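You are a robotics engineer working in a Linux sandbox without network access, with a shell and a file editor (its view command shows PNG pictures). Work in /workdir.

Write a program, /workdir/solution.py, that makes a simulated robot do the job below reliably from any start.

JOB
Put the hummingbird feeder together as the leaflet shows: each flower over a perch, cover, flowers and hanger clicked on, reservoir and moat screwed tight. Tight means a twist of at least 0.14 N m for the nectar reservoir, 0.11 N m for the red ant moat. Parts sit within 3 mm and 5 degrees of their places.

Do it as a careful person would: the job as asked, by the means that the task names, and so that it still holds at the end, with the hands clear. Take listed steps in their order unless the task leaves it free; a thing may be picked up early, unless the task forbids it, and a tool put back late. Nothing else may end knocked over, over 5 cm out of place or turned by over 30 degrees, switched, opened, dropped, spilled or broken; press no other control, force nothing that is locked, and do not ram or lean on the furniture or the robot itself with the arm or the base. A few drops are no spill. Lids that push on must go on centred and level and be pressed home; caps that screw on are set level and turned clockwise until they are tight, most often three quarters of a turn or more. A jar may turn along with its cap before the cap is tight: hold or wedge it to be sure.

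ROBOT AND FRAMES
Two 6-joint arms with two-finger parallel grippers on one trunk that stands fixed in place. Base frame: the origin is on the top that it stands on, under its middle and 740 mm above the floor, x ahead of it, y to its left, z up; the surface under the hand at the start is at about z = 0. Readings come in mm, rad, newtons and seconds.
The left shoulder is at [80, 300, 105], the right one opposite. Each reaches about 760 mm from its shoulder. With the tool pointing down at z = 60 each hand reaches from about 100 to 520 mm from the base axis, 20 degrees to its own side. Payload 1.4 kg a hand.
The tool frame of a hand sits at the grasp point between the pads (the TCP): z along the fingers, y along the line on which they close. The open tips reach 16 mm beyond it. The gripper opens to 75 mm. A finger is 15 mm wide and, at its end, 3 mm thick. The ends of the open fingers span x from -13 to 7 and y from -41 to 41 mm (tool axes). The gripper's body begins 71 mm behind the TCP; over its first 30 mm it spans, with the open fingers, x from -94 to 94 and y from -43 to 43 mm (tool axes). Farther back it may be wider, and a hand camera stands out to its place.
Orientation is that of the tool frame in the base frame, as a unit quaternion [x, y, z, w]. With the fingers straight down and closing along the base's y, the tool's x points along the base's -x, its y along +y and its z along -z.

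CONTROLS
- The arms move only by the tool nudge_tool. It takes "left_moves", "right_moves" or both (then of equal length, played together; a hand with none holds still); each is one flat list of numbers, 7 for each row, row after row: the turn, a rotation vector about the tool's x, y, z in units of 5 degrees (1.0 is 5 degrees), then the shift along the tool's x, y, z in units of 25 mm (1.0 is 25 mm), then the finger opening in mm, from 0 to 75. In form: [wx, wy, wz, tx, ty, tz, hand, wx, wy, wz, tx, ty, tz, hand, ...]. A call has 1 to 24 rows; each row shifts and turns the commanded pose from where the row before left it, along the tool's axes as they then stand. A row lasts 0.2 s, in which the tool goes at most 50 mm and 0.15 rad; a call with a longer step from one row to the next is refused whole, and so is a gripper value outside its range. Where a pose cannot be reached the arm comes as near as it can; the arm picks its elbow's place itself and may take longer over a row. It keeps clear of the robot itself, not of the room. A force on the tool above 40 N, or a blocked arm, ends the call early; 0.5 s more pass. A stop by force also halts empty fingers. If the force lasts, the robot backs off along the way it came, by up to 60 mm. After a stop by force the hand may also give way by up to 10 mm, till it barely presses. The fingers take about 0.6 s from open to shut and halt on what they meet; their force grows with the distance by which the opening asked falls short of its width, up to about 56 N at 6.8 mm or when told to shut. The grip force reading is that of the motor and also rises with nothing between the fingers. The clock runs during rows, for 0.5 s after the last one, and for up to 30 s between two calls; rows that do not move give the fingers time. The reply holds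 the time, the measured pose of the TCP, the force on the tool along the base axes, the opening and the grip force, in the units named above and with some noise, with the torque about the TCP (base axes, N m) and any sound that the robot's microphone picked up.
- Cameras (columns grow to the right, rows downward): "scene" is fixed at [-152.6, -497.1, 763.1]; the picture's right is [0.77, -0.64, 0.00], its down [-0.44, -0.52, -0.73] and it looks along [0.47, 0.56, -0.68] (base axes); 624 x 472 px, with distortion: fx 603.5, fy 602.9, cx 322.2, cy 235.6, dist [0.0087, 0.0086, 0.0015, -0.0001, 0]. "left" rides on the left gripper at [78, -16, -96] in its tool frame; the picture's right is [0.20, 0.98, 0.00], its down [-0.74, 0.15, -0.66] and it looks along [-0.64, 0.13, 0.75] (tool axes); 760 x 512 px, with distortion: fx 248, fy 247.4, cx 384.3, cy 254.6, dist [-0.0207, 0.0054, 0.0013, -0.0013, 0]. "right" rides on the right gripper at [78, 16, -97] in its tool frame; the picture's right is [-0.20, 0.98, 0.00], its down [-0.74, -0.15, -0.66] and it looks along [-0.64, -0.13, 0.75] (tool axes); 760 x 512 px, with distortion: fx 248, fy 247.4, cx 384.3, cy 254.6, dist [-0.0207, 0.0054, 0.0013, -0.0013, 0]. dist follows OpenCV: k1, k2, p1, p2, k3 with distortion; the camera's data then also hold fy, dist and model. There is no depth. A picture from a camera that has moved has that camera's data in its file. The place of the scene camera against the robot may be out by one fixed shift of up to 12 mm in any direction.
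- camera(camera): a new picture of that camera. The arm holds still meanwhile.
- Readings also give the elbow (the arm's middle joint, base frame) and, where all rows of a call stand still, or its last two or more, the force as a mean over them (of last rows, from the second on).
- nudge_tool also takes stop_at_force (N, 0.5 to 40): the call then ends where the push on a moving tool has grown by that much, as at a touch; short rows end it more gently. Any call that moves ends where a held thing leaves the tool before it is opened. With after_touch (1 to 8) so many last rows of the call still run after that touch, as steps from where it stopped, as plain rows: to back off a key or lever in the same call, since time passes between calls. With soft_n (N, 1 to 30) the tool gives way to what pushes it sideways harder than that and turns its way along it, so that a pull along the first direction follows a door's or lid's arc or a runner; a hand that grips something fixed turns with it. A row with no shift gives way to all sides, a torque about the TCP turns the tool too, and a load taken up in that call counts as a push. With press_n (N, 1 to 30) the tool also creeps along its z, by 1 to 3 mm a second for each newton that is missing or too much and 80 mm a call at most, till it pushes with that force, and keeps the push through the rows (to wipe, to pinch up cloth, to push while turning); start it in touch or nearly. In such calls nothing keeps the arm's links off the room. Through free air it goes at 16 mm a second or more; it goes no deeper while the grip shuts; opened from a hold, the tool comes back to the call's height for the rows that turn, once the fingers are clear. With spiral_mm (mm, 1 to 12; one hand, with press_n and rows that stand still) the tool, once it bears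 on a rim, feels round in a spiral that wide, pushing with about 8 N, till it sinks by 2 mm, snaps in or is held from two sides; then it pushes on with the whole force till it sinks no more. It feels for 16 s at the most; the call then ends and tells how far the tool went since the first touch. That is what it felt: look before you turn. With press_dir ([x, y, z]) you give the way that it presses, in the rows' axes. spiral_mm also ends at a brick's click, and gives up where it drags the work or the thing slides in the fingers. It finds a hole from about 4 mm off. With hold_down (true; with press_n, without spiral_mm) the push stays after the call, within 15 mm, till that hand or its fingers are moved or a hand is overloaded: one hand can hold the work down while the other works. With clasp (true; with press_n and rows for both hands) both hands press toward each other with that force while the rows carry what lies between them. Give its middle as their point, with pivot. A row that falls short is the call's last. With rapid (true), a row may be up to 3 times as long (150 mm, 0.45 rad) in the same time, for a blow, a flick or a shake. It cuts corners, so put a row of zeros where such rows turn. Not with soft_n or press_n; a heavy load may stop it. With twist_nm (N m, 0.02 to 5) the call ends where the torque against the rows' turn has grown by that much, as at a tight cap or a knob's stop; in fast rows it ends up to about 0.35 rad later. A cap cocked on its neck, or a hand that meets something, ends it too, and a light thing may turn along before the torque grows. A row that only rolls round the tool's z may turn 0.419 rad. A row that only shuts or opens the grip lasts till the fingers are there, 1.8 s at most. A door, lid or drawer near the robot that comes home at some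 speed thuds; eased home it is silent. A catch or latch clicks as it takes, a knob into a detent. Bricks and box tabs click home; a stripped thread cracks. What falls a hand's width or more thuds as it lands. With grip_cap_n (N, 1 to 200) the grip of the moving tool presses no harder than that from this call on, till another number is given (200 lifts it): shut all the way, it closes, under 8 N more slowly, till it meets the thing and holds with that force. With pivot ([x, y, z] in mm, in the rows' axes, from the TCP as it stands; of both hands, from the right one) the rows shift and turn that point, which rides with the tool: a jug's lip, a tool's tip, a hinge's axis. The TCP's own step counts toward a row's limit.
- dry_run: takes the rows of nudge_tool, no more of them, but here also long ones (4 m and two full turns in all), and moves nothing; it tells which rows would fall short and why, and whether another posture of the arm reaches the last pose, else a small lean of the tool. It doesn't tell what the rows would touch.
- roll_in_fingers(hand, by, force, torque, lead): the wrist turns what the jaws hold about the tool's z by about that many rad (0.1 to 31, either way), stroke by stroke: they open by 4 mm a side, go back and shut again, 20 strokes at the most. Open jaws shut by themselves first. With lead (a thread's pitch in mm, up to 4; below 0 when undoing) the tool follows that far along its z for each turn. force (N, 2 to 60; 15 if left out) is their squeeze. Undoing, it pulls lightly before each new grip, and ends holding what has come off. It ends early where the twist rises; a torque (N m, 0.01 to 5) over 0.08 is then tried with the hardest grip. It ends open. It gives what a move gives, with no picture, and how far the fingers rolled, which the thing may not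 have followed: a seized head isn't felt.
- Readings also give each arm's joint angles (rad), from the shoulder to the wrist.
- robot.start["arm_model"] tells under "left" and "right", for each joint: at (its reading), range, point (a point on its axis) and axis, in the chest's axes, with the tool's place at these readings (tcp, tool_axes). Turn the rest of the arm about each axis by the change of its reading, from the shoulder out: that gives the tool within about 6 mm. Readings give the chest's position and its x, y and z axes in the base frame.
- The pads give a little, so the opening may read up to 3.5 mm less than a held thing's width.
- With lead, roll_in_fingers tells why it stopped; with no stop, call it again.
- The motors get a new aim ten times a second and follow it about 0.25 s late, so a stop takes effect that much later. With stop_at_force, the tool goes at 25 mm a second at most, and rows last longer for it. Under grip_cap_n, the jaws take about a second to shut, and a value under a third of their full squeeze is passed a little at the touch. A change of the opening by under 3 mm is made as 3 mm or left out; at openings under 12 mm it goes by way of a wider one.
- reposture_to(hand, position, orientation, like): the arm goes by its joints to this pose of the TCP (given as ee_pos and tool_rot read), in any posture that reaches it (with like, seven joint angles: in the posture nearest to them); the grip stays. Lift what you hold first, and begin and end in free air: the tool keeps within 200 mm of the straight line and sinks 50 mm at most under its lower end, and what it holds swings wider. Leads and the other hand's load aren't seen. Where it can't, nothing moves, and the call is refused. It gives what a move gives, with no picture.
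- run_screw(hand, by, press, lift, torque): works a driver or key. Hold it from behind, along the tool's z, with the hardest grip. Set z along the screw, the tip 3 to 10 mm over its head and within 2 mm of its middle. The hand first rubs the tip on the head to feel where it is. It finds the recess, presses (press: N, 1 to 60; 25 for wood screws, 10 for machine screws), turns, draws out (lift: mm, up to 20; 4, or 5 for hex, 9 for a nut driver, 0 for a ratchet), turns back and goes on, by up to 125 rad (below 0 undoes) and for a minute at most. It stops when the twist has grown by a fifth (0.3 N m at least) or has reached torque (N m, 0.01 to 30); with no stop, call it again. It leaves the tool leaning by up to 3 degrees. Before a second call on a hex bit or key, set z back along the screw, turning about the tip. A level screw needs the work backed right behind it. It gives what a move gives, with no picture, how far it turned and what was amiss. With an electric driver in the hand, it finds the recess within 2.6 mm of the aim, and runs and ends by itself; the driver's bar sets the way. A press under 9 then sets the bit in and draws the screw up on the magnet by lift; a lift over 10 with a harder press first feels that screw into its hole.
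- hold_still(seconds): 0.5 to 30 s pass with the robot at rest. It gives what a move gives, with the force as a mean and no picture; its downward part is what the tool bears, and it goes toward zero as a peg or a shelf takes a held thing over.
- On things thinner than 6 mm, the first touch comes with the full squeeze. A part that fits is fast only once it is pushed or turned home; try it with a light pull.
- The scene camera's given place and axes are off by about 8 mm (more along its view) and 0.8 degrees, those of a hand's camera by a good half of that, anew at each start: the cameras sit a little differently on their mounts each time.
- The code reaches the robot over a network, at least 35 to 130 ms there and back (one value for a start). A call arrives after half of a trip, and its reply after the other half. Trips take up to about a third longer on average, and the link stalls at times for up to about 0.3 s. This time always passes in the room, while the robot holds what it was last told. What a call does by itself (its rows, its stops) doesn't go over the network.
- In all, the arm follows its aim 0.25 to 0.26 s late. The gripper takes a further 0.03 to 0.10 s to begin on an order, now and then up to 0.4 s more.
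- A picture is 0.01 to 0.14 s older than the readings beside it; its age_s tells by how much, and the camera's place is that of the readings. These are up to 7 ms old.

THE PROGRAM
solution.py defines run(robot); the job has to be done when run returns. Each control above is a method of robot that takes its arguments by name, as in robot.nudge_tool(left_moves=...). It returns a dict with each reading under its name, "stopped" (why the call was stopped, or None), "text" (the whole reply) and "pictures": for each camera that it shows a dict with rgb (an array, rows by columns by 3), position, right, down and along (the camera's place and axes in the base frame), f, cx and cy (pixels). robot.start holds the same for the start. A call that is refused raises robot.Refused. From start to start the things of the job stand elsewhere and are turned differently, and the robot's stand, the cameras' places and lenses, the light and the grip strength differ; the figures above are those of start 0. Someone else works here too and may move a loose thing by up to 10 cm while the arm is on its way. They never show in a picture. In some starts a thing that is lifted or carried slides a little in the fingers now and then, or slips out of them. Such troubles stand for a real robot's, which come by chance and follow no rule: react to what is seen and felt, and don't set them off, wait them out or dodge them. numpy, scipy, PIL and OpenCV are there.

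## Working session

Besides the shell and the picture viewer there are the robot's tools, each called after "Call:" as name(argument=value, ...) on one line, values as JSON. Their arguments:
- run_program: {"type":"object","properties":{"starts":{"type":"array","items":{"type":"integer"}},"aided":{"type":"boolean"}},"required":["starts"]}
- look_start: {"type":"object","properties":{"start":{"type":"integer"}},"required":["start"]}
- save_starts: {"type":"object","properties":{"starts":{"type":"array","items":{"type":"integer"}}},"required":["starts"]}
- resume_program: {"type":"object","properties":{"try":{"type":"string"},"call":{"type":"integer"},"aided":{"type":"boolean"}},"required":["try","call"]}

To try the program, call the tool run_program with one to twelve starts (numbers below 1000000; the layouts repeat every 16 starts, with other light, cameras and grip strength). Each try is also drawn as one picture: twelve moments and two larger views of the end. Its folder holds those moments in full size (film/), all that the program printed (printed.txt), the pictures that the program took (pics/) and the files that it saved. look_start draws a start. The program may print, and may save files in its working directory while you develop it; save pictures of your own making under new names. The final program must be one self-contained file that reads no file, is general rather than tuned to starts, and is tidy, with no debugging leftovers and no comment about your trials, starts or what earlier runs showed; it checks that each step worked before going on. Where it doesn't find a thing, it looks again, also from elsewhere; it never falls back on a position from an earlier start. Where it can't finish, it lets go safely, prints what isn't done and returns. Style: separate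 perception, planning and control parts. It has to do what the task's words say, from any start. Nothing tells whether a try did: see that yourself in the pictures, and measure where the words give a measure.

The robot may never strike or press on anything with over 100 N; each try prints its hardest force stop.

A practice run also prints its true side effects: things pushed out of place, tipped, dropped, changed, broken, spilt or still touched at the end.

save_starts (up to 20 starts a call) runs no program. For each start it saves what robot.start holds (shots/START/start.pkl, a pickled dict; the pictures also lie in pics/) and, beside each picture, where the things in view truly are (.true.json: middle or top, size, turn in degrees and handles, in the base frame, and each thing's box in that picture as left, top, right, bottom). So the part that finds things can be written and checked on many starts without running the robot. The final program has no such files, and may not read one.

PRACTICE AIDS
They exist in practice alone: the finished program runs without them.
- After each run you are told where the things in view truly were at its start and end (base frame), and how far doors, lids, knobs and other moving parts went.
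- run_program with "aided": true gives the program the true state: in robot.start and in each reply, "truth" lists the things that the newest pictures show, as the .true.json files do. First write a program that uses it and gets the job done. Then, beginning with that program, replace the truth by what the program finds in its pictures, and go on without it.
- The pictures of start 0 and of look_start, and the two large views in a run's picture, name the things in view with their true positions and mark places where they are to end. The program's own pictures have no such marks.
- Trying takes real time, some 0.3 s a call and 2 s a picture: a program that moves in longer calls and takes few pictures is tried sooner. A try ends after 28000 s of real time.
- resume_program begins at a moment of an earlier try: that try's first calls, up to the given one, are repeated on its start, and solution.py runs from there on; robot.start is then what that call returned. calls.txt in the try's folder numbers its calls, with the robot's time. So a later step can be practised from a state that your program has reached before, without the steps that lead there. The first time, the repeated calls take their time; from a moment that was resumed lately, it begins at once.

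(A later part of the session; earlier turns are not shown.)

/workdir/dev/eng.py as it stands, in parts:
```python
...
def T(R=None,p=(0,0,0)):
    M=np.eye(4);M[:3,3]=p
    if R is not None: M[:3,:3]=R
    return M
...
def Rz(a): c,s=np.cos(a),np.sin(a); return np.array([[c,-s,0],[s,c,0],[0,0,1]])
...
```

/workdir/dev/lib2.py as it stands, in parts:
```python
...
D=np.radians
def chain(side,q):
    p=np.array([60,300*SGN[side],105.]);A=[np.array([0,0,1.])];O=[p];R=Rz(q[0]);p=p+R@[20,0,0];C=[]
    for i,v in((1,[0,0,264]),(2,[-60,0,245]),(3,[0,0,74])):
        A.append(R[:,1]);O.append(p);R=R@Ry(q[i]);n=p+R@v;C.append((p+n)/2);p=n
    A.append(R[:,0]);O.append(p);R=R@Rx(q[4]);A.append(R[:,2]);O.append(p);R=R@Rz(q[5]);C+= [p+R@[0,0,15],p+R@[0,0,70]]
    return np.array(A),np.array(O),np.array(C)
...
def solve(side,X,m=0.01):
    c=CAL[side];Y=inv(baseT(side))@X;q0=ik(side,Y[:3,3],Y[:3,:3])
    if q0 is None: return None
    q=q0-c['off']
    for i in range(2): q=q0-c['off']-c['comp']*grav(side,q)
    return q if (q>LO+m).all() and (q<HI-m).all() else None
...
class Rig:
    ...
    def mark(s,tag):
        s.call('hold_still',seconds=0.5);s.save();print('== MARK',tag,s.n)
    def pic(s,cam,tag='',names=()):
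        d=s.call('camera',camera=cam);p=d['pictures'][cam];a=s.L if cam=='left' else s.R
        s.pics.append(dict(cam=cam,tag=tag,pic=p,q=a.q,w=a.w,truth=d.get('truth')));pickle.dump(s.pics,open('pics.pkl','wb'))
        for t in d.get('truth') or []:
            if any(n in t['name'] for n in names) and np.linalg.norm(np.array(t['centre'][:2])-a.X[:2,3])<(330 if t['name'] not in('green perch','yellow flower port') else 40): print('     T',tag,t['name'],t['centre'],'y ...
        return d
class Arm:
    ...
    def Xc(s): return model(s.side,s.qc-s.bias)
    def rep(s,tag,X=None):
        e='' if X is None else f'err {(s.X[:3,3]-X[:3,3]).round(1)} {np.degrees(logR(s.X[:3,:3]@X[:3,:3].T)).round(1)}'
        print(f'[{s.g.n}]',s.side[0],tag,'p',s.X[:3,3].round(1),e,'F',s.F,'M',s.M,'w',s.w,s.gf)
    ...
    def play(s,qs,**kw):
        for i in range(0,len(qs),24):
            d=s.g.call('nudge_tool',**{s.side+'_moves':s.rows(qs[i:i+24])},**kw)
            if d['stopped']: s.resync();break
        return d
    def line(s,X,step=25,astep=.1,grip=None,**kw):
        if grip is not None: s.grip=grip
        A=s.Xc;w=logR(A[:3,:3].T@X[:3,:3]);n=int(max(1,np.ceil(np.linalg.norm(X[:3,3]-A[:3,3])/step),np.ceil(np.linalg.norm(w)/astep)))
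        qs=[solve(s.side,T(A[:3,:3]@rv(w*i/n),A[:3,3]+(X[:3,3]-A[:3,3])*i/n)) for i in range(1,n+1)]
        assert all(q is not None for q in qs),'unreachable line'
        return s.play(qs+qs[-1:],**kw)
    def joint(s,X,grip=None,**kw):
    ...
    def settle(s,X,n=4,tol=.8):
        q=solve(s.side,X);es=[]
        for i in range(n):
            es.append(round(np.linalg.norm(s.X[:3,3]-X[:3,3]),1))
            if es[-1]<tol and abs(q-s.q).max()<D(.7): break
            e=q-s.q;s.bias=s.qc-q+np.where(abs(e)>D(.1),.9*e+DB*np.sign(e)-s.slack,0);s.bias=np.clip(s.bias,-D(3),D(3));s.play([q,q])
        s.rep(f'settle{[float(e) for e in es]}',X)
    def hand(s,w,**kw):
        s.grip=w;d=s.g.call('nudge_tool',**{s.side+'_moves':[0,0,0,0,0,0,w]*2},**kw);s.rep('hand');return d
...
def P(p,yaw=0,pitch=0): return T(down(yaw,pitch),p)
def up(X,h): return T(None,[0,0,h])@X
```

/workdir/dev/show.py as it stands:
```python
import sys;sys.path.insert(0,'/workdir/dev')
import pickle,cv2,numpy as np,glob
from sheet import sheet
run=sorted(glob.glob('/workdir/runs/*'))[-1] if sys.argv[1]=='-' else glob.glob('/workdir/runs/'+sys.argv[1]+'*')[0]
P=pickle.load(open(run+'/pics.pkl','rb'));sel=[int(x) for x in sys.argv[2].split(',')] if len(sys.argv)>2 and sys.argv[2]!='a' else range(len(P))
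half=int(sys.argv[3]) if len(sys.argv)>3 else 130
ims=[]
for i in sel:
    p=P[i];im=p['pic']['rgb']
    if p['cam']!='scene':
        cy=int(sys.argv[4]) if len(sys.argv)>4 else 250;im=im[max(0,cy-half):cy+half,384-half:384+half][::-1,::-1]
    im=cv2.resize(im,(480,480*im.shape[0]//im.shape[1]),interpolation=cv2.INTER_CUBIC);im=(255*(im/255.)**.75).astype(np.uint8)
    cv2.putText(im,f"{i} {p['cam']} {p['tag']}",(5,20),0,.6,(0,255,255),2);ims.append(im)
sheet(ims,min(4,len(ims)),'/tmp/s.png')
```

Call:
resume_program(try="026_start0", call=494, aided=true)

```text
start 0: the program ran to its end; ended at 769 s after 20 calls; force stops 0; side effects: hb hook is still touched; picture: runs/028_start0/film.png
truly, at the start (base frame, mm): feeder basin middle [250.0, 21.0, 13.0], turned -64.0 degrees; white baffle ring middle [422.0, 457.0, 9.0], turned -120.0 degrees; green perch middle [169.0, 316.0, 10.0], turned 160.0 degrees; green perch middle [328.0, 389.0, 10.0], turned 97.0 degrees; green perch middle [349.0, -336.0, 10.0], turned 141.0 degrees; green perch middle [431.0, 35.0, 10.0], turned -166.0 degrees; feeder cover middle [364.0, 266.0, 15.0], turned -87.0 degrees; yellow flower port middle [219.0, 187.0, 11.0], turned -86.0 degrees; yellow flower port middle [216.0, -201.0, 11.0], turned -122.0 degrees; yellow flower port middle [419.0, 105.0, 11.0], turned -137.0 degrees; yellow flower port middle [360.0, -244.0, 11.0], turned -26.0 degrees; nectar reservoir middle [155.0, -69.0, 29.0], turned -58.0 degrees; red ant moat middle [445.0, -286.0, 20.0], turned -120.0 degrees; hanger middle [447.0, -42.0, 8.0], turned 2.0 degrees; drying block middle [410.0, -150.0, 13.0], turned -90.0 degrees; leaflet middle [614.0, 20.0, 133.0], turned -90.0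 degrees
truly, at the end (base frame, mm): feeder basin middle [222.0, 64.0, 13.0], turned -178.0 degrees; green perch middle [169.0, 316.0, 10.0], turned 160.0 degrees; green perch middle [156.0, -9.0, 15.0], turned -126.0 degrees; green perch middle [349.0, -336.0, 10.0], turned 141.0 degrees; green perch middle [431.0, 35.0, 10.0], turned -166.0 degrees; feeder cover middle [222.0, 64.0, 34.0], turned 94.0 degrees; yellow flower port middle [131.0, 24.0, 11.0], turned 46.0 degrees; yellow flower port middle [216.0, -201.0, 11.0], turned -122.0 degrees; yellow flower port middle [419.0, 105.0, 11.0], turned -137.0 degrees; yellow flower port middle [360.0, -244.0, 11.0], turned -26.0 degrees; nectar reservoir middle [222.0, 64.0, 107.0], turned 138.0 degrees; red ant moat middle [222.0, 64.0, 189.0], turned 78.0 degrees; hanger middle [451.0, -40.0, 67.0], turned -1.0 degrees; drying block middle [410.0, -150.0, 13.0], turned -90.0 degrees; leaflet middle [614.0, 20.0, 133.0], turned -90.0 degrees
[495] r turn 41.4 p [228.   84.2 187.7]  F [3.4 4.  0.1] M [ 0.    0.37 -0.32] w 65.5 0.0
[503] r settle[1.3, 1.6, 0.8] p [446.9 -29.3  45.6] err [ 0.3 -0.3  1.1] [ 0.  -0.2  0.2] F [ 3.2  1.3 -0.9] M [0.03 0.   0.04] w 44.8 0.1
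     T above hanger [447.0, -42.0, 8.0] yaw 2.0 tilt 101 [-12.0, 28.0]
[508] r settle[6.6, 1.2, 2.9] p [448.9 -27.6  20.7] err [2.3 1.4 1.2] [ 0.1 -0.4  0. ] F [-2.4 -1.3 -1.4] M [0.02 0.05 0.03] w 44.8 0.0
     T at hanger [447.0, -42.0, 8.0] yaw 2.0 tilt 101 [-12.0, 28.0]
[510] r hand p [449.2 -28.2  20. ]  F [-0.6 -0.6  0. ] M [0.02 0.04 0.05] w 27.2 11.8
     T grip hanger [450.0, -43.0, 8.0] yaw -1.0 tilt 102 [-12.0, 29.0]
     T lifted hanger [451.0, -40.0, 66.0] yaw -1.0 tilt 102 [46.0, 87.0]
== MARK hanger lifted 514
```

```bash
cd /workdir; python3 dev/show.py - a 130 250
```

```text
(no output)
```

View /tmp/s.png

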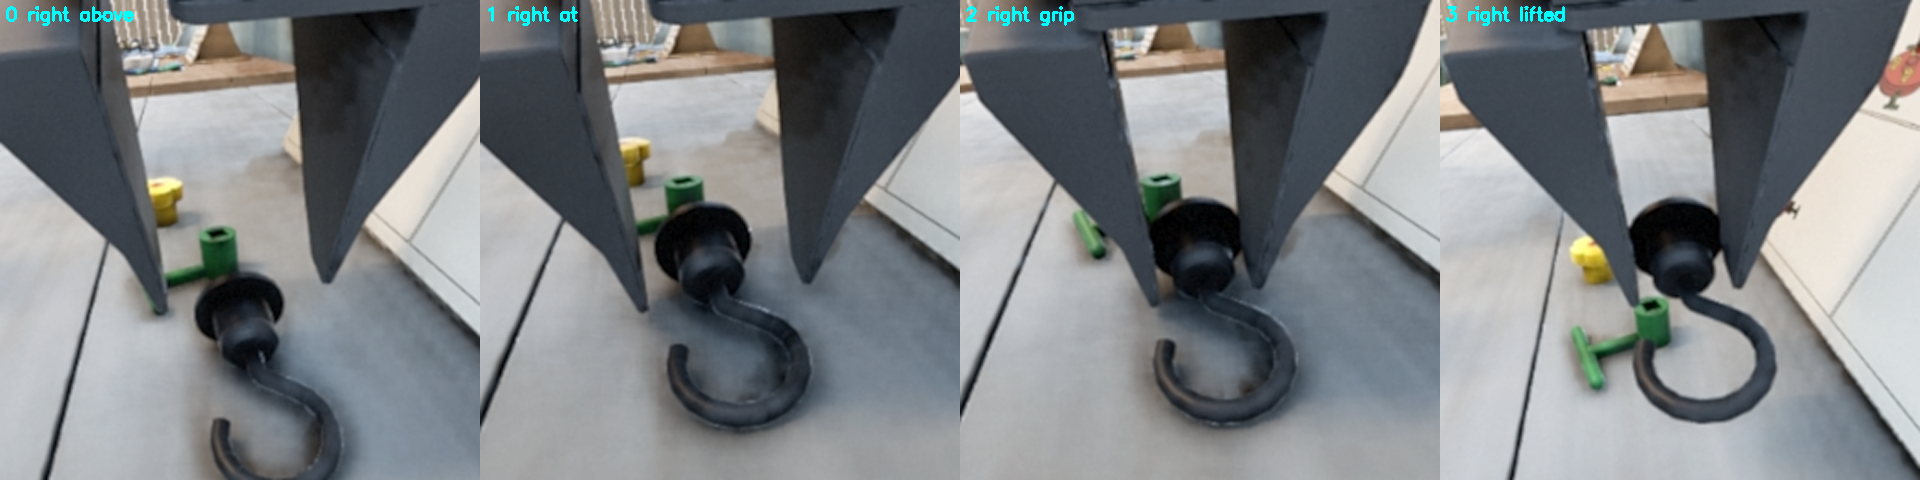

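```bash
cd /workdir; cat > solution.py <<'E'
import sys;sys.path.insert(0,'/workdir/dev')
from lib2 import *
def find(d,name):
    return [t for t in d['truth'] if name in t['name']]
def run(robot):
    g=Rig(robot,('028_start0',514));L,R=g.L,g.R
    L.joint(P([150,290,200],-30,35))
    X=P([290,-130,20],135,25);R.joint(up(X,50));R.line(up(X,10),6);R.settle(up(X,5),2);R.line(X,2);R.hand(45);R.line(up(X,70),8);d=g.pic('right','put',['hanger'])
    h=find(d,'hanger')[0];a=h['yaw']-90;u=Rz(D(a))@[1,0,0];b=np.array(h['centre'])-u*17;b[2]=20
    X=P(b,a,-15);R.joint(up(X,50));R.line(up(X,25),6);R.settle(up(X,25),3);g.pic('right','above',['hanger']);R.line(X,4);R.settle(X,3);g.pic('right','at',['hanger'])
    R.hand(0,grip_cap_n=25);g.pic('right','grip',['hanger']);R.line(up(X,40),6);g.pic('right','lifted',['hanger'])
    g.mark('hanger lifted')
    R.joint(P([300,-130,200],40,40));R.joint(P([230,0,250],66,86));g.pic('left','near',['hanger','moat']);g.pic('right','near',['hanger','moat'])
    g.mark('hanger near')
E
```

```text
(no output)
```

Call:
resume_program(try="028_start0", call=514, aided=true)

```text
start 0: the program crashed; ended at 769 s after 0 calls; force stops 0; side effects: hb hook is still touched; picture: runs/029_start0/film.png
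truly, at the start (base frame, mm): feeder basin middle [250.0, 21.0, 13.0], turned -64.0 degrees; white baffle ring middle [422.0, 457.0, 9.0], turned -120.0 degrees; green perch middle [169.0, 316.0, 10.0], turned 160.0 degrees; green perch middle [328.0, 389.0, 10.0], turned 97.0 degrees; green perch middle [349.0, -336.0, 10.0], turned 141.0 degrees; green perch middle [431.0, 35.0, 10.0], turned -166.0 degrees; feeder cover middle [364.0, 266.0, 15.0], turned -87.0 degrees; yellow flower port middle [219.0, 187.0, 11.0], turned -86.0 degrees; yellow flower port middle [216.0, -201.0, 11.0], turned -122.0 degrees; yellow flower port middle [419.0, 105.0, 11.0], turned -137.0 degrees; yellow flower port middle [360.0, -244.0, 11.0], turned -26.0 degrees; nectar reservoir middle [155.0, -69.0, 29.0], turned -58.0 degrees; red ant moat middle [445.0, -286.0, 20.0], turned -120.0 degrees; hanger middle [447.0, -42.0, 8.0], turned 2.0 degrees; drying block middle [410.0, -150.0, 13.0], turned -90.0 degrees; leaflet middle [614.0, 20.0, 133.0], turned -90.0 degrees
truly, at the end (base frame, mm): feeder basin middle [222.0, 64.0, 13.0], turned -178.0 degrees; green perch middle [169.0, 316.0, 10.0], turned 160.0 degrees; green perch middle [156.0, -9.0, 15.0], turned -126.0 degrees; green perch middle [349.0, -336.0, 10.0], turned 141.0 degrees; green perch middle [431.0, 35.0, 10.0], turned -166.0 degrees; feeder cover middle [222.0, 64.0, 34.0], turned 94.0 degrees; yellow flower port middle [131.0, 24.0, 11.0], turned 46.0 degrees; yellow flower port middle [216.0, -201.0, 11.0], turned -122.0 degrees; yellow flower port middle [419.0, 105.0, 11.0], turned -137.0 degrees; yellow flower port middle [360.0, -244.0, 11.0], turned -26.0 degrees; nectar reservoir middle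 [222.0, 64.0, 107.0], turned 138.0 degrees; red ant moat middle [222.0, 64.0, 189.0], turned 78.0 degrees; hanger middle [451.0, -40.0, 67.0], turned -1.0 degrees; drying block middle [410.0, -150.0, 13.0], turned -90.0 degrees; leaflet middle [614.0, 20.0, 133.0], turned -90.0 degrees
Traceback (most recent call last):
  File "solution.py", line 7, in run
    L.joint(P([150,290,200],-30,35))
    ~~~~~~~^^^^^^^^^^^^^^^^^^^^^^^^^
  File "/workdir/dev/lib2.py", line 92, in joint
    q1=solve(s.side,X);assert q1 is not None,'unreachable'
                              ^^^^^^^^^^^^^^
AssertionError: unreachable
```

```bash
cd /workdir; python3 dev/show.py - 2,3,5,6 160 250
```

```text
Traceback (most recent call last):
  File "/workdir/dev/show.py", line 5, in <module>
    P=pickle.load(open(run+'/pics.pkl','rb'));sel=[int(x) for x in sys.argv[2].split(',')] if len(sys.argv)>2 and sys.argv[2]!='a' else range(len(P))
                  ~~~~^^^^^^^^^^^^^^^^^^^^^^
FileNotFoundError: [Errno 2] No such file or directory: '/workdir/runs/029_start0/pics.pkl'
```

View /tmp/s.png

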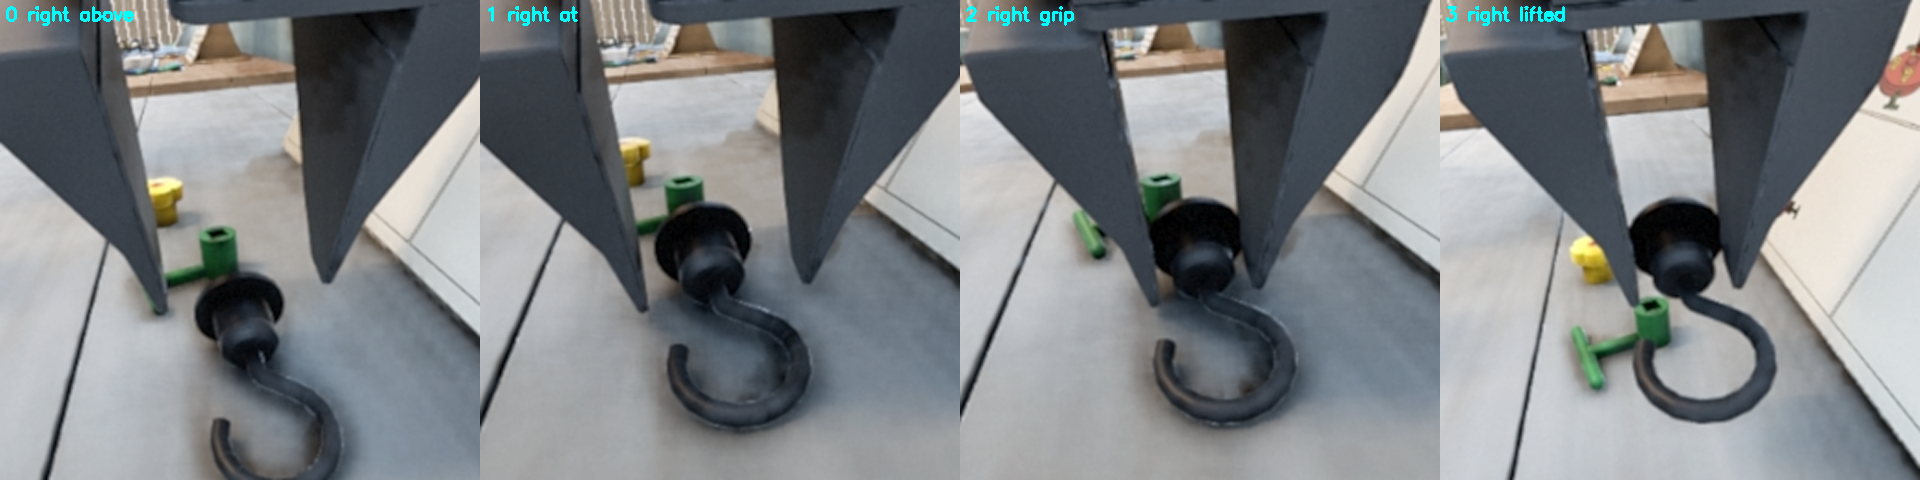

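```bash
cd /workdir; sed -i 's/L.joint(P(\[150,290,200\],-30,35))/L.joint(P([290,290,210],-35,40))/' solution.py; python3 - <<'E'
import sys;sys.path.insert(0,'dev')
from lib2 import *
print(solve('left',P([290,290,210],-35,40)))
X=P([290,-130,20],135,25)
for Y in(X,up(X,70),P([293,-130,20],-45,-15),P([293,-130,70],-45,-15),P([300,-130,200],40,40),P([230,0,250],66,86),P([222,64,215],66,86)): print(solve('right',Y))
E
```

```text
[ 0.18292031 -0.39039381  1.88607601  1.18416373  0.46939163  0.57018623]
[ 0.52635245  0.20993907  2.01887589  1.0575844  -0.41825364 -1.81717468]
[ 0.52380793  0.13733149  1.81498412  1.33426426 -0.41787628 -1.81994533]
[ 0.35533733  0.31633537  1.96988961  0.99322068 -0.22861183  1.1664116 ]
[ 0.35437154  0.24672172  1.84710807  1.18492831 -0.22847583  1.16542625]
[ 0.5689707  -0.33522376  1.9193072   0.87778773 -0.07667907 -0.05144909]
[ 0.92898458 -0.6491271   2.48133726 -0.18983197 -0.20844229  0.04621614]
[ 1.11829724 -0.37907334  2.48842804 -0.46950403 -0.01970838  0.06265111]
```

Call:
resume_program(try="028_start0", call=514, aided=true)

```text
start 0: the program ran to its end; ended at 814 s after 31 calls; force stops 0; side effects: hb hook is still touched; picture: runs/030_start0/film.png
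truly, at the start (base frame, mm): feeder basin middle [250.0, 21.0, 13.0], turned -64.0 degrees; white baffle ring middle [422.0, 457.0, 9.0], turned -120.0 degrees; green perch middle [169.0, 316.0, 10.0], turned 160.0 degrees; green perch middle [328.0, 389.0, 10.0], turned 97.0 degrees; green perch middle [349.0, -336.0, 10.0], turned 141.0 degrees; green perch middle [431.0, 35.0, 10.0], turned -166.0 degrees; feeder cover middle [364.0, 266.0, 15.0], turned -87.0 degrees; yellow flower port middle [219.0, 187.0, 11.0], turned -86.0 degrees; yellow flower port middle [216.0, -201.0, 11.0], turned -122.0 degrees; yellow flower port middle [419.0, 105.0, 11.0], turned -137.0 degrees; yellow flower port middle [360.0, -244.0, 11.0], turned -26.0 degrees; nectar reservoir middle [155.0, -69.0, 29.0], turned -58.0 degrees; red ant moat middle [445.0, -286.0, 20.0], turned -120.0 degrees; hanger middle [447.0, -42.0, 8.0], turned 2.0 degrees; drying block middle [410.0, -150.0, 13.0], turned -90.0 degrees; leaflet middle [614.0, 20.0, 133.0], turned -90.0 degrees
truly, at the end (base frame, mm): feeder basin middle [222.0, 64.0, 13.0], turned -178.0 degrees; green perch middle [169.0, 316.0, 10.0], turned 160.0 degrees; green perch middle [156.0, -9.0, 15.0], turned -126.0 degrees; green perch middle [349.0, -336.0, 10.0], turned 141.0 degrees; green perch middle [431.0, 35.0, 10.0], turned -166.0 degrees; feeder cover middle [222.0, 64.0, 34.0], turned 94.0 degrees; yellow flower port middle [131.0, 24.0, 11.0], turned 46.0 degrees; yellow flower port middle [216.0, -201.0, 11.0], turned -122.0 degrees; yellow flower port middle [419.0, 105.0, 11.0], turned -137.0 degrees; yellow flower port middle [360.0, -244.0, 11.0], turned -26.0 degrees; nectar reservoir middle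 [222.0, 64.0, 107.0], turned 138.0 degrees; red ant moat middle [222.0, 64.0, 189.0], turned 78.0 degrees; hanger middle [237.0, 7.0, 262.0], turned 153.0 degrees; drying block middle [410.0, -150.0, 13.0], turned -90.0 degrees; leaflet middle [614.0, 20.0, 133.0], turned -90.0 degrees
[519] r settle[4.8, 1.4] p [ 290.9 -129.7   26.3] err [0.9 0.3 1.3] [ 0.3 -0.2 -0.2] F [ 0.1  0.  -1. ] M [-0.02 -0.07 -0.03] w 27.2 11.8
[521] r hand p [ 288.9 -130.5   22.3]  F [-2.1  0.9 -1.1] M [-0.03  0.03 -0.03] w 45.1 0.0
     T put hanger [299.0, -141.0, 8.0] yaw 41.0 tilt 101 [-12.0, 28.0]
[529] r settle[3.5, 2.2, 1.6] p [ 286.2 -129.4   42.7] err [-1.7 -1.2 -2.3] [-0.2  0.2 -0.1] F [1.8 0.8 0.9] M [-0.04 -0.02 -0.03] w 45.1 0.1
     T above hanger [299.0, -141.0, 8.0] yaw 41.0 tilt 101 [-12.0, 28.0]
[534] r settle[2.3, 1.0, 1.0] p [ 286.5 -129.2   19.3] err [-1.3 -1.  -0.7] [ 0.   0.4 -0.3] F [2.9 1.1 1.1] M [-0.05 -0.05 -0.05] w 45.1 0.4
     T at hanger [299.0, -141.0, 8.0] yaw 41.0 tilt 101 [-12.0, 28.0]
[536] r hand p [ 286.2 -129.    19.8]  F [1.9 0.3 1.5] M [-0.04  0.02 -0.01] w 16.8 21.4
     T grip hanger [297.0, -142.0, 8.0] yaw 41.0 tilt 101 [-12.0, 29.0]
     T lifted hanger [298.0, -141.0, 46.0] yaw 41.0 tilt 102 [25.0, 67.0]
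== MARK hanger lifted 540
     T near red ant moat [222.0, 64.0, 189.0] yaw 78.0 tilt 0 [169.0, 209.0]
     T near hanger [237.0, 7.0, 262.0] yaw 153.0 tilt 1 [230.0, 294.0]
     T near red ant moat [222.0, 64.0, 189.0] yaw 78.0 tilt 0 [169.0, 209.0]
     T near hanger [237.0, 7.0, 262.0] yaw 153.0 tilt 1 [230.0, 294.0]
== MARK hanger near 545
```

```bash
cd /workdir; rm /tmp/s.png; python3 dev/show.py - 2,3,5,6 160 250
```

```text
(no output)
```

View /tmp/s.png

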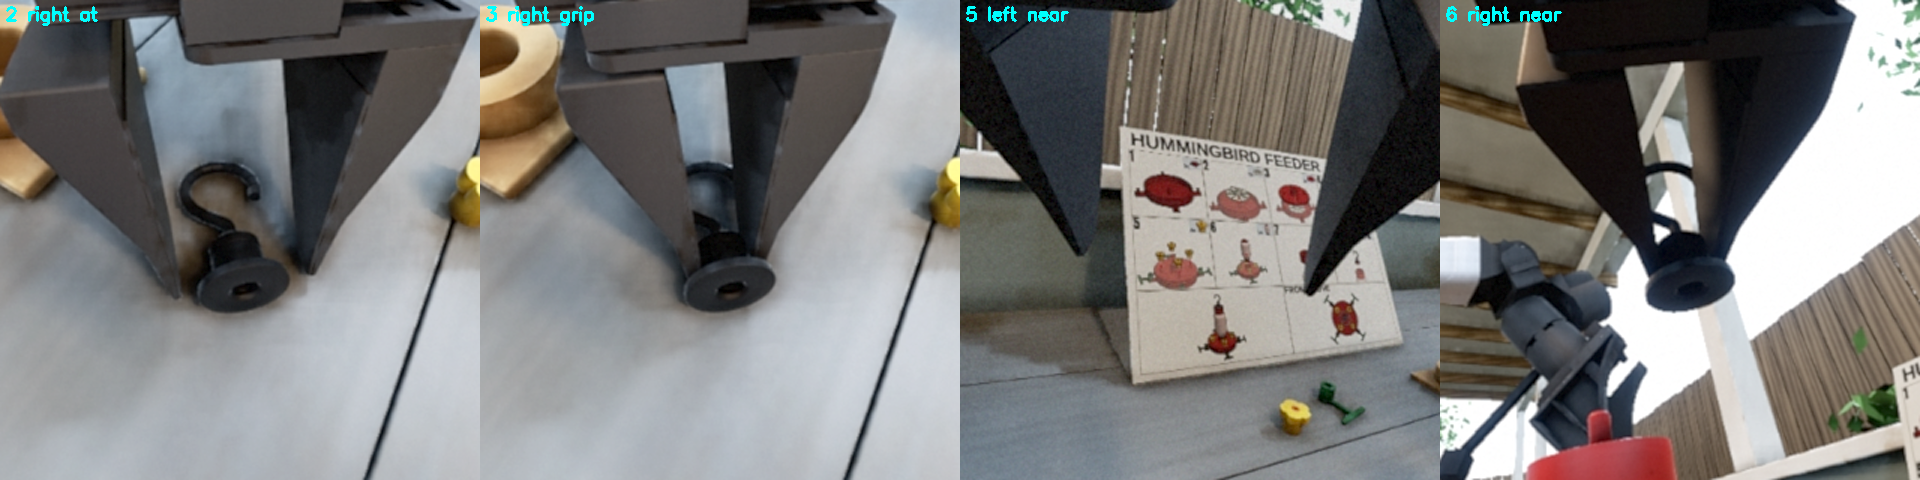

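```bash
cd /workdir; cat > solution.py <<'E'
import sys;sys.path.insert(0,'/workdir/dev')
from lib2 import *
def find(d,name):
    return [t for t in d['truth'] if name in t['name']]
K=np.array([350,350,350,10,10,10.])
def ff(s,q,p,F):
    A,O,C=chain(s.side,q);return np.array([a@np.cross((p-o)/1000,F) for a,o in zip(A,O)])/K
def run(robot):
    g=Rig(robot,('030_start0',545));L,R=g.L,g.R
    d=g.pic('right','near');h=find(d,'hanger')[0];foot=np.array(h['centre'])-[0,0,31.5];m=np.r_[find(d,'moat')[0]['centre'][:2],0]
    X=T(None,m+[0,0,222]-foot)@R.X;R.line(X,8);R.settle(X,3);g.pic('right','above',['hanger']);X=up(X,-9);R.line(X,2);R.settle(X,3);g.pic('right','above',['hanger'])
    g.mark('above')
    for i in range(4):
        X=up(X,-3.5);R.line(X,2);R.rep('down',X);g.pic('right','down',['hanger'])
    q=solve('right',X);p=X[:3,3]+X[:3,2]*8;R.hand(0,grip_cap_n=35)
    for f in(3,6,9,12,15,18,21):
        d=R.play([q+ff(R,q,p,[0,0,-f+3*(1-k/4)]) for k in(1,2,3,4,4)]);R.rep('ff %d'%f,X);g.pic('right','down',['hanger','basin'])
        if d.get('heard'): break
    R.play([q+ff(R,q,p,[0,0,-f*(1-k/6)]) for k in range(1,7)]);R.rep('released',X);R.hand(40);g.pic('right','open',['hanger','basin'])
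E
```

```text
(no output)
```

Call:
resume_program(try="030_start0", call=545, aided=true)

```text
start 0: the program ran to its end; ended at 845 s after 36 calls; force stops 0; side effects: none; picture: runs/031_start0/film.png
truly, at the start (base frame, mm): feeder basin middle [250.0, 21.0, 13.0], turned -64.0 degrees; white baffle ring middle [422.0, 457.0, 9.0], turned -120.0 degrees; green perch middle [169.0, 316.0, 10.0], turned 160.0 degrees; green perch middle [328.0, 389.0, 10.0], turned 97.0 degrees; green perch middle [349.0, -336.0, 10.0], turned 141.0 degrees; green perch middle [431.0, 35.0, 10.0], turned -166.0 degrees; feeder cover middle [364.0, 266.0, 15.0], turned -87.0 degrees; yellow flower port middle [219.0, 187.0, 11.0], turned -86.0 degrees; yellow flower port middle [216.0, -201.0, 11.0], turned -122.0 degrees; yellow flower port middle [419.0, 105.0, 11.0], turned -137.0 degrees; yellow flower port middle [360.0, -244.0, 11.0], turned -26.0 degrees; nectar reservoir middle [155.0, -69.0, 29.0], turned -58.0 degrees; red ant moat middle [445.0, -286.0, 20.0], turned -120.0 degrees; hanger middle [447.0, -42.0, 8.0], turned 2.0 degrees; drying block middle [410.0, -150.0, 13.0], turned -90.0 degrees; leaflet middle [614.0, 20.0, 133.0], turned -90.0 degrees
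truly, at the end (base frame, mm): feeder basin middle [222.0, 63.0, 13.0], turned -178.0 degrees; green perch middle [169.0, 316.0, 10.0], turned 160.0 degrees; green perch middle [156.0, -9.0, 15.0], turned -126.0 degrees; green perch middle [349.0, -336.0, 10.0], turned 141.0 degrees; green perch middle [431.0, 35.0, 10.0], turned -166.0 degrees; feeder cover middle [222.0, 63.0, 34.0], turned 95.0 degrees; yellow flower port middle [131.0, 24.0, 11.0], turned 46.0 degrees; yellow flower port middle [216.0, -201.0, 11.0], turned -122.0 degrees; yellow flower port middle [419.0, 105.0, 11.0], turned -137.0 degrees; yellow flower port middle [360.0, -244.0, 11.0], turned -26.0 degrees; nectar reservoir middle [222.0, 63.0, 107.0], turned 139.0 degrees; red ant moat middle [222.0, 63.0, 189.0], turned 78.0 degrees; hanger middle [222.0, 63.0, 229.0], turned 153.0 degrees; drying block middle [410.0, -150.0, 13.0], turned -90.0 degrees; leaflet middle [614.0, 20.0, 133.0], turned -90.0 degrees
57.5 215.4] err [ 1.3 -0.2 -0.9] [-0.2  0.   0. ] F [-1.3 -0.4  1. ] M [-0.04  0.04 -0.02] w 16.8 21.6
     T down hanger [222.0, 64.0, 233.0] yaw 153.0 tilt 1 [201.0, 265.0]
[564] r down p [218.6  56.9 213.1] err [ 1.4 -0.8  0.4] [-0.   0.   0.1] F [0.4 1.1 0.3] M [-0.04  0.06 -0.02] w 16.8 21.7
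     T down hanger [222.0, 64.0, 231.0] yaw 153.0 tilt 1 [199.0, 263.0]
[566] r hand p [218.9  57.2 213.3]  F [-1.2 -1.1  0.9] M [-0.01  0.03 -0.05] w 16.8 32.5
[567] r ff 3 p [216.5  57.4 211.6] err [-0.7 -0.3 -1.1] [-0.3 -0.   0.7] F [1.3 1.5 4.1] M [ 0.08 -0.03 -0.01] w 16.8 33.3
     T down feeder basin [222.0, 64.0, 13.0] yaw -178.0 tilt 0 [0.0, 26.0]
     T down hanger [222.0, 64.0, 230.0] yaw 153.0 tilt 1 [198.0, 262.0]
[569] r ff 6 p [217.   57.3 210.7] err [-0.1 -0.4 -2.1] [-0.8 -0.1  0.6] F [-0.4  0.   5. ] M [ 0.15 -0.03  0.02] w 16.8 33.0
     T down feeder basin [222.0, 64.0, 13.0] yaw -178.0 tilt 0 [0.0, 26.0]
     T down hanger [222.0, 64.0, 230.0] yaw 153.0 tilt 1 [198.0, 262.0]
[571] r ff 9 p [217.8  56.6 206.6] err [ 0.7 -1.1 -6.2] [-1.1 -0.1  0.5] F [-0.1  0.3  9.1] M [ 0.14 -0.03 -0.01] w 16.8 32.5
     T down feeder basin [222.0, 64.0, 13.0] yaw -178.0 tilt 0 [0.0, 26.0]
     T down hanger [222.0, 64.0, 230.0] yaw 153.0 tilt 1 [198.0, 262.0]
[573] r ff 12 p [217.2  55.5 204.1] err [ 0.1 -2.2 -8.7] [-1.8  0.   0.6] F [ 2.2  6.2 10.9] M [ 0.16 -0.02  0.01] w 16.8 33.3
     T down feeder basin [222.0, 64.0, 13.0] yaw -178.0 tilt 0 [0.0, 26.0]
     T down hanger [221.0, 62.0, 230.0] yaw 153.0 tilt 1 [198.0, 262.0]
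[575] r ff 15 p [215.   55.8 198.5] err [ -2.1  -1.9 -14.3] [-3.3  0.5  0.6] F [ 2.9  5.  14.1] M [ 0.15 -0.06  0.02] w 16.8 33.1
     T down feeder basin [222.0, 64.0, 13.0] yaw -178.0 tilt 0 [0.0, 26.0]
     T down hanger [221.0, 63.0, 230.0] yaw 153.0 tilt 1 [198.0, 262.0]
   [577] {'heard': 'snap, pop'}
[577] r ff 18 p [217.2  54.3 195.7] err [  0.   -3.4 -17.1] [-3.8  0.6  0.3] F [ 2.   4.7 18. ] M [ 0.04  0.03 -0.03] w 16.8 32.7
     T down feeder basin [222.0, 63.0, 13.0] yaw -178.0 tilt 0 [0.0, 26.0]
     T down hanger [221.0, 62.0, 229.0] yaw 153.0 tilt 0 [197.0, 261.0]
[579] r released p [219.7  56.1 211.2] err [ 2.5 -1.6 -1.5] [-0.2  0.2  0.6] F [-1.4 -0.6 -0.3] M [-0.05 -0.01 -0.03] w 16.8 33.3
[580] r hand p [220.5  56.  212.2]  F [-0.3  1.   0.8] M [-0.05  0.01  0.01] w 39.8 0.1
     T open feeder basin [222.0, 63.0, 13.0] yaw -178.0 tilt 0 [0.0, 26.0]
     T open hanger [222.0, 63.0, 229.0] yaw 153.0 tilt 0 [197.0, 261.0]
```

```bash
cd /workdir; head -12 runs/031_start0/printed.txt | cut -c1-140; cat > solution.py <<'E'
import sys;sys.path.insert(0,'/workdir/dev')
from lib2 import *
def find(d,name):
    return [t for t in d['truth'] if name in t['name']]
K=np.array([350,350,350,10,10,10.])
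def ff(s,q,p,F):
    A,O,C=chain(s.side,q);return np.array([a@np.cross((p-o)/1000,F) for a,o in zip(A,O)])/K
def run(robot):
    g=Rig(robot);L,R=g.L,g.R if 0 else g.R
E
cat > solution.py <<'E'
import sys;sys.path.insert(0,'/workdir/dev')
from lib2 import *
K=np.array([350,350,350,10,10,10.])
def ff(s,q,p,F):
    A,O,C=chain(s.side,q);return np.array([a@np.cross((p-o)/1000,F) for a,o in zip(A,O)])/K
def run(robot):
    g=Rig(robot);L,R=g.L,g.R
    R.grip=40;R.hand(0,grip_cap_n=30);X=R.X;q=R.q;p=X[:3,3]
    for f in(2,4):
        d=R.play([q+ff(R,q,p,[0,0,f-2*(1-k/4)]) for k in(1,2,3,4,4)]);R.rep('ff %d'%f,X);g.pic('right','up',['hanger','basin','cover','moat'])
E
```

```text
[550] r settle[7.2, 1.8, 2.1] p [218.4  56.5 232.5] err [ 1.3 -1.2 -3.3] [-0.3  0.1 -0.1] F [-0.2  0.7  1.2] M [-0.04  0.02 -0.02] w 16.8 22
     T above hanger [221.0, 63.0, 250.0] yaw 153.0 tilt 1 [218.0, 282.0]
[555] r settle[4.1, 3.1, 1.0] p [218.4  57.1 225.6] err [ 1.3 -0.6 -1.2] [-0.1  0.  -0.1] F [0.4 2.9 0.9] M [-0.03  0.01 -0.07] w 16.8 21.8
     T above hanger [221.0, 64.0, 244.0] yaw 153.0 tilt 1 [212.0, 276.0]
== MARK above 557
[558] r down p [218.3  57.5 224.2] err [ 1.1 -0.2  0.9] [-0.1 -0.   0. ] F [-1.2  0.8  2.1] M [-0.07  0.02 -0.02] w 16.8 21.7
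     T down hanger [221.0, 64.0, 242.0] yaw 153.0 tilt 1 [210.0, 274.0]
[560] r down p [219.1  57.2 220.1] err [ 1.9 -0.5  0.4] [-0.1  0.  -0.1] F [ 0.5 -0.3  0.8] M [-0.02  0.02 -0.02] w 16.8 21.9
     T down hanger [222.0, 64.0, 239.0] yaw 153.0 tilt 1 [207.0, 271.0]
[562] r down p [218.5  57.5 215.4] err [ 1.3 -0.2 -0.9] [-0.2  0.   0. ] F [-1.3 -0.4  1. ] M [-0.04  0.04 -0.02] w 16.8 21.6
     T down hanger [222.0, 64.0, 233.0] yaw 153.0 tilt 1 [201.0, 265.0]
[564] r down p [218.6  56.9 213.1] err [ 1.4 -0.8  0.4] [-0.   0.   0.1] F [0.4 1.1 0.3] M [-0.04  0.06 -0.02] w 16.8 21.7
```

Call:
resume_program(try="031_start0", call=580, aided=true)

```text
start 0: the program ran to its end; ended at 851 s after 5 calls; force stops 0; side effects: hb hook is still touched; picture: runs/032_start0/film.png
truly, at the start (base frame, mm): feeder basin middle [250.0, 21.0, 13.0], turned -64.0 degrees; white baffle ring middle [422.0, 457.0, 9.0], turned -120.0 degrees; green perch middle [169.0, 316.0, 10.0], turned 160.0 degrees; green perch middle [328.0, 389.0, 10.0], turned 97.0 degrees; green perch middle [349.0, -336.0, 10.0], turned 141.0 degrees; green perch middle [431.0, 35.0, 10.0], turned -166.0 degrees; feeder cover middle [364.0, 266.0, 15.0], turned -87.0 degrees; yellow flower port middle [219.0, 187.0, 11.0], turned -86.0 degrees; yellow flower port middle [216.0, -201.0, 11.0], turned -122.0 degrees; yellow flower port middle [419.0, 105.0, 11.0], turned -137.0 degrees; yellow flower port middle [360.0, -244.0, 11.0], turned -26.0 degrees; nectar reservoir middle [155.0, -69.0, 29.0], turned -58.0 degrees; red ant moat middle [445.0, -286.0, 20.0], turned -120.0 degrees; hanger middle [447.0, -42.0, 8.0], turned 2.0 degrees; drying block middle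 [410.0, -150.0, 13.0], turned -90.0 degrees; leaflet middle [614.0, 20.0, 133.0], turned -90.0 degrees
truly, at the end (base frame, mm): feeder basin middle [222.0, 63.0, 13.0], turned -178.0 degrees; green perch middle [169.0, 316.0, 10.0], turned 160.0 degrees; green perch middle [156.0, -9.0, 15.0], turned -126.0 degrees; green perch middle [349.0, -336.0, 10.0], turned 141.0 degrees; green perch middle [431.0, 35.0, 10.0], turned -166.0 degrees; feeder cover middle [224.0, 73.0, 48.0], turned 95.0 degrees; yellow flower port middle [131.0, 24.0, 11.0], turned 46.0 degrees; yellow flower port middle [216.0, -201.0, 11.0], turned -122.0 degrees; yellow flower port middle [419.0, 105.0, 11.0], turned -137.0 degrees; yellow flower port middle [360.0, -244.0, 11.0], turned -26.0 degrees; nectar reservoir middle [223.0, 71.0, 121.0], turned 139.0 degrees; red ant moat middle [222.0, 68.0, 203.0], turned 78.0 degrees; hanger middle [221.0, 67.0, 243.0], turned 153.0 degrees; drying block middle [410.0, -150.0, 13.0], turned -90.0 degrees; leaflet middle [614.0, 20.0, 133.0], turned -90.0 degrees
[1] r hand p [219.1  56.8 212.6]  F [-0.1  0.9 -0.5] M [ 0.05  0.01 -0.04] w 16.8 26.5
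[2] r ff 2 p [217.6  59.  215.8] err [-1.6  2.2  3.2] [ 0.7 -0.4  0. ] F [ 0.4 -1.1 -0.4] M [-0.06  0.09  0.03] w 16.8 26.1
     T up feeder basin [222.0, 63.0, 13.0] yaw -178.0 tilt 0 [0.0, 26.0]
     T up feeder cover [222.0, 64.0, 36.0] yaw 95.0 tilt 0 [21.0, 51.0]
     T up red ant moat [222.0, 65.0, 192.0] yaw 78.0 tilt 0 [172.0, 212.0]
     T up hanger [222.0, 65.0, 232.0] yaw 153.0 tilt 0 [200.0, 263.0]
[4] r ff 4 p [217.   62.  226.7] err [-2.2  5.2 14.1] [ 3.1 -1.6  0.3] F [ 0.7  1.1 -1.8] M [-0.07  0.05  0.  ] w 16.8 26.3
     T up feeder basin [222.0, 63.0, 13.0] yaw -178.0 tilt 0 [0.0, 26.0]
     T up feeder cover [224.0, 73.0, 48.0] yaw 95.0 tilt 2 [30.0, 66.0]
     T up red ant moat [222.0, 68.0, 203.0] yaw 78.0 tilt 2 [182.0, 224.0]
     T up hanger [221.0, 67.0, 243.0] yaw 153.0 tilt 2 [211.0, 275.0]
```

```bash
cd /workdir; cat > solution.py <<'E'
import sys;sys.path.insert(0,'/workdir/dev')
from lib2 import *
K=np.array([350,350,350,10,10,10.])
def ff(s,q,p,F):
    A,O,C=chain(s.side,q);return np.array([a@np.cross((p-o)/1000,F) for a,o in zip(A,O)])/K
def run(robot):
    g=Rig(robot);L,R=g.L,g.R;L.grip=45
    R.grip=17;R.hand(40);R.line(R.Xc@T(None,[-5,0,-50]),8);R.joint(P([260,-130,220],40,60))
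    B=np.array([222,63.5,0]);X=P(B+[0,0,221],-26,27);Y=X@T(None,[60,0,-20])
    L.joint(up(Y,10));L.settle(Y,2);L.line(X,4);L.settle(X,3);g.pic('left','at',['hanger']);L.hand(0,grip_cap_n=30);g.pic('left','grip',['hanger'])
    q=L.qc-L.bias;p=X[:3,3];g.mark('regrip')
    for f in(4,8,11,14,17,20,23,26,29,32,35):
        d=L.play([q+ff(L,q,p,[0,0,-f+3*(1-k/4)]) for k in(1,2,3,4,4)]);L.rep('ff %d'%f,X);g.pic('left','down',['hanger','cover'])
        if d.get('heard') or d['stopped']: break
    L.play([q+ff(L,q,p,[0,0,-f*(1-k/6)]) for k in range(1,7)]);L.rep('released',X);L.line(up(L.Xc,6),2);g.pic('left','lift',['hanger','basin','cover'])
E
python3 - <<'E'
import sys;sys.path.insert(0,'dev')
from lib2 import *
B=np.array([222,63.5,0]);X=P(B+[0,0,221],-26,27);Y=X@T(None,[60,0,-20])
print(solve('left',X),solve('left',up(Y,10)),solve('right',P([260,-130,220],40,60)))
E
```

```text
[-0.97852663 -0.08260662  1.54221996  1.32569435 -0.23630781 -0.57319117] [-1.12586809 -0.25577507  1.67395028  1.40402276 -0.29352322 -0.71359594] [ 0.67032373 -0.74419033  2.24239208  0.60822144 -0.01579897  0.03915182]
```

Call:
resume_program(try="031_start0", call=565, aided=true)

```text
start 0: the program ran to its end; ended at 865 s after 29 calls; force stops 0; side effects: hb hook is still touched; picture: runs/033_start0/film.png
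truly, at the start (base frame, mm): feeder basin middle [250.0, 21.0, 13.0], turned -64.0 degrees; white baffle ring middle [422.0, 457.0, 9.0], turned -120.0 degrees; green perch middle [169.0, 316.0, 10.0], turned 160.0 degrees; green perch middle [328.0, 389.0, 10.0], turned 97.0 degrees; green perch middle [349.0, -336.0, 10.0], turned 141.0 degrees; green perch middle [431.0, 35.0, 10.0], turned -166.0 degrees; feeder cover middle [364.0, 266.0, 15.0], turned -87.0 degrees; yellow flower port middle [219.0, 187.0, 11.0], turned -86.0 degrees; yellow flower port middle [216.0, -201.0, 11.0], turned -122.0 degrees; yellow flower port middle [419.0, 105.0, 11.0], turned -137.0 degrees; yellow flower port middle [360.0, -244.0, 11.0], turned -26.0 degrees; nectar reservoir middle [155.0, -69.0, 29.0], turned -58.0 degrees; red ant moat middle [445.0, -286.0, 20.0], turned -120.0 degrees; hanger middle [447.0, -42.0, 8.0], turned 2.0 degrees; drying block middle [410.0, -150.0, 13.0], turned -90.0 degrees; leaflet middle [614.0, 20.0, 133.0], turned -90.0 degrees
truly, at the end (base frame, mm): feeder basin middle [212.0, 72.0, 18.0], turned -178.0 degrees; white baffle ring middle [213.0, 72.0, 18.0], turned 55.0 degrees; green perch middle [169.0, 316.0, 10.0], turned 160.0 degrees; green perch middle [147.0, -1.0, 19.0], turned -126.0 degrees; green perch middle [349.0, -336.0, 10.0], turned 141.0 degrees; green perch middle [431.0, 35.0, 10.0], turned -166.0 degrees; feeder cover middle [213.0, 72.0, 38.0], turned 95.0 degrees; yellow flower port middle [131.0, 24.0, 11.0], turned 46.0 degrees; yellow flower port middle [216.0, -201.0, 11.0], turned -122.0 degrees; yellow flower port middle [419.0, 105.0, 11.0], turned -137.0 degrees; yellow flower port middle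 [360.0, -244.0, 11.0], turned -26.0 degrees; nectar reservoir middle [214.0, 70.0, 111.0], turned 139.0 degrees; red ant moat middle [216.0, 68.0, 194.0], turned 78.0 degrees; hanger middle [217.0, 68.0, 234.0], turned 124.0 degrees; drying block middle [410.0, -150.0, 13.0], turned -90.0 degrees; leaflet middle [614.0, 20.0, 133.0], turned -90.0 degrees
tle[6.3, 1.7] p [166.5  91.  211.3] err [ 0.7  0.1 -0.3] [ 0.4 -0.   0.3] F [-1.2  0.9 -1.3] M [0.03 0.03 0.02] w 44.8 0.1
[10] l settle[5.2, 2.4, 2.8] p [222.2  64.2 218.3] err [ 0.2  0.7 -2.7] [0.5 0.3 0.2] F [-0.3  0.9  0.2] M [-0.03 -0.03 -0.04] w 44.8 0.1
     T at hanger [222.0, 63.0, 230.0] yaw 153.0 tilt 0 [199.0, 262.0]
[12] l hand p [225.   64.7 218.9]  F [0.6 0.2 0. ] M [ 0.   -0.01 -0.02] w 15.1 25.8
     T grip hanger [221.0, 64.0, 231.0] yaw 124.0 tilt 1 [198.0, 263.0]
== MARK regrip 14
[15] l ff 4 p [224.7  64.7 218.2] err [ 2.7  1.2 -2.8] [ 1.  -0.4  0.5] F [0.6 1.4 0.9] M [-0.05 -0.03 -0.05] w 15.1 25.8
     T down feeder cover [220.0, 64.0, 34.0] yaw 95.0 tilt 0 [19.0, 48.0]
     T down hanger [221.0, 64.0, 230.0] yaw 124.0 tilt 2 [198.0, 263.0]
[17] l ff 8 p [225.5  65.4 218.3] err [ 3.5  1.9 -2.7] [ 1.  -0.6  0.7] F [1.5 0.1 5.1] M [-0.07 -0.01  0.02] w 15.1 25.9
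     T down feeder cover [220.0, 64.0, 34.0] yaw 95.0 tilt 0 [19.0, 48.0]
     T down hanger [221.0, 64.0, 230.0] yaw 124.0 tilt 2 [198.0, 262.0]
[19] l ff 11 p [225.6  66.9 217.1] err [ 3.6  3.4 -3.9] [ 1.3 -0.5  0.8] F [0.  0.1 8.2] M [-0.07  0.   -0.01] w 15.1 26.2
     T down feeder cover [220.0, 64.0, 34.0] yaw 95.0 tilt 0 [19.0, 48.0]
     T down hanger [221.0, 64.0, 230.0] yaw 124.0 tilt 1 [198.0, 262.0]
[21] l ff 14 p [225.4  67.3 216.3] err [ 3.4  3.8 -4.7] [ 1.6 -0.3  0.7] F [ 0.9 -2.9 12.9] M [-0.03  0.03  0.05] w 15.1 25.3
     T down feeder cover [220.0, 64.0, 34.0] yaw 95.0 tilt 0 [19.0, 48.0]
     T down hanger [221.0, 64.0, 230.0] yaw 124.0 tilt 2 [198.0, 262.0]
[23] l ff 17 p [224.6  66.9 216.5] err [ 2.6  3.4 -4.5] [ 1.8 -0.3  0.6] F [ 1.3 -0.7 13. ] M [-0.1   0.11 -0.04] w 15.1 25.9
     T down feeder cover [220.0, 64.0, 34.0] yaw 95.0 tilt 0 [19.0, 48.0]
     T down hanger [221.0, 64.0, 230.0] yaw 124.0 tilt 2 [197.0, 262.0]
   [25] {'heard': 'snap'}
[25] l ff 20 p [225.5  67.3 215.5] err [ 3.5  3.8 -5.5] [ 2.2 -0.1  0.7] F [ 1.6 -1.9 14.4] M [-0.11  0.   -0.02] w 15.1 25.5
     T down feeder cover [220.0, 64.0, 34.0] yaw 95.0 tilt 0 [19.0, 48.0]
     T down hanger [221.0, 63.0, 229.0] yaw 125.0 tilt 2 [197.0, 261.0]
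[27] l released p [224.9  64.4 217.7] err [ 2.9  0.9 -3.3] [ 1.  -0.4  0.7] F [0.6 0.8 0.2] M [-0.08 -0.15  0.02] w 15.1 25.5
     T lift feeder basin [212.0, 72.0, 18.0] yaw -178.0 tilt 2 [2.0, 34.0]
     T lift feeder cover [213.0, 71.0, 38.0] yaw 95.0 tilt 2 [21.0, 56.0]
     T lift hanger [217.0, 68.0, 234.0] yaw 124.0 tilt 2 [202.0, 266.0]
```

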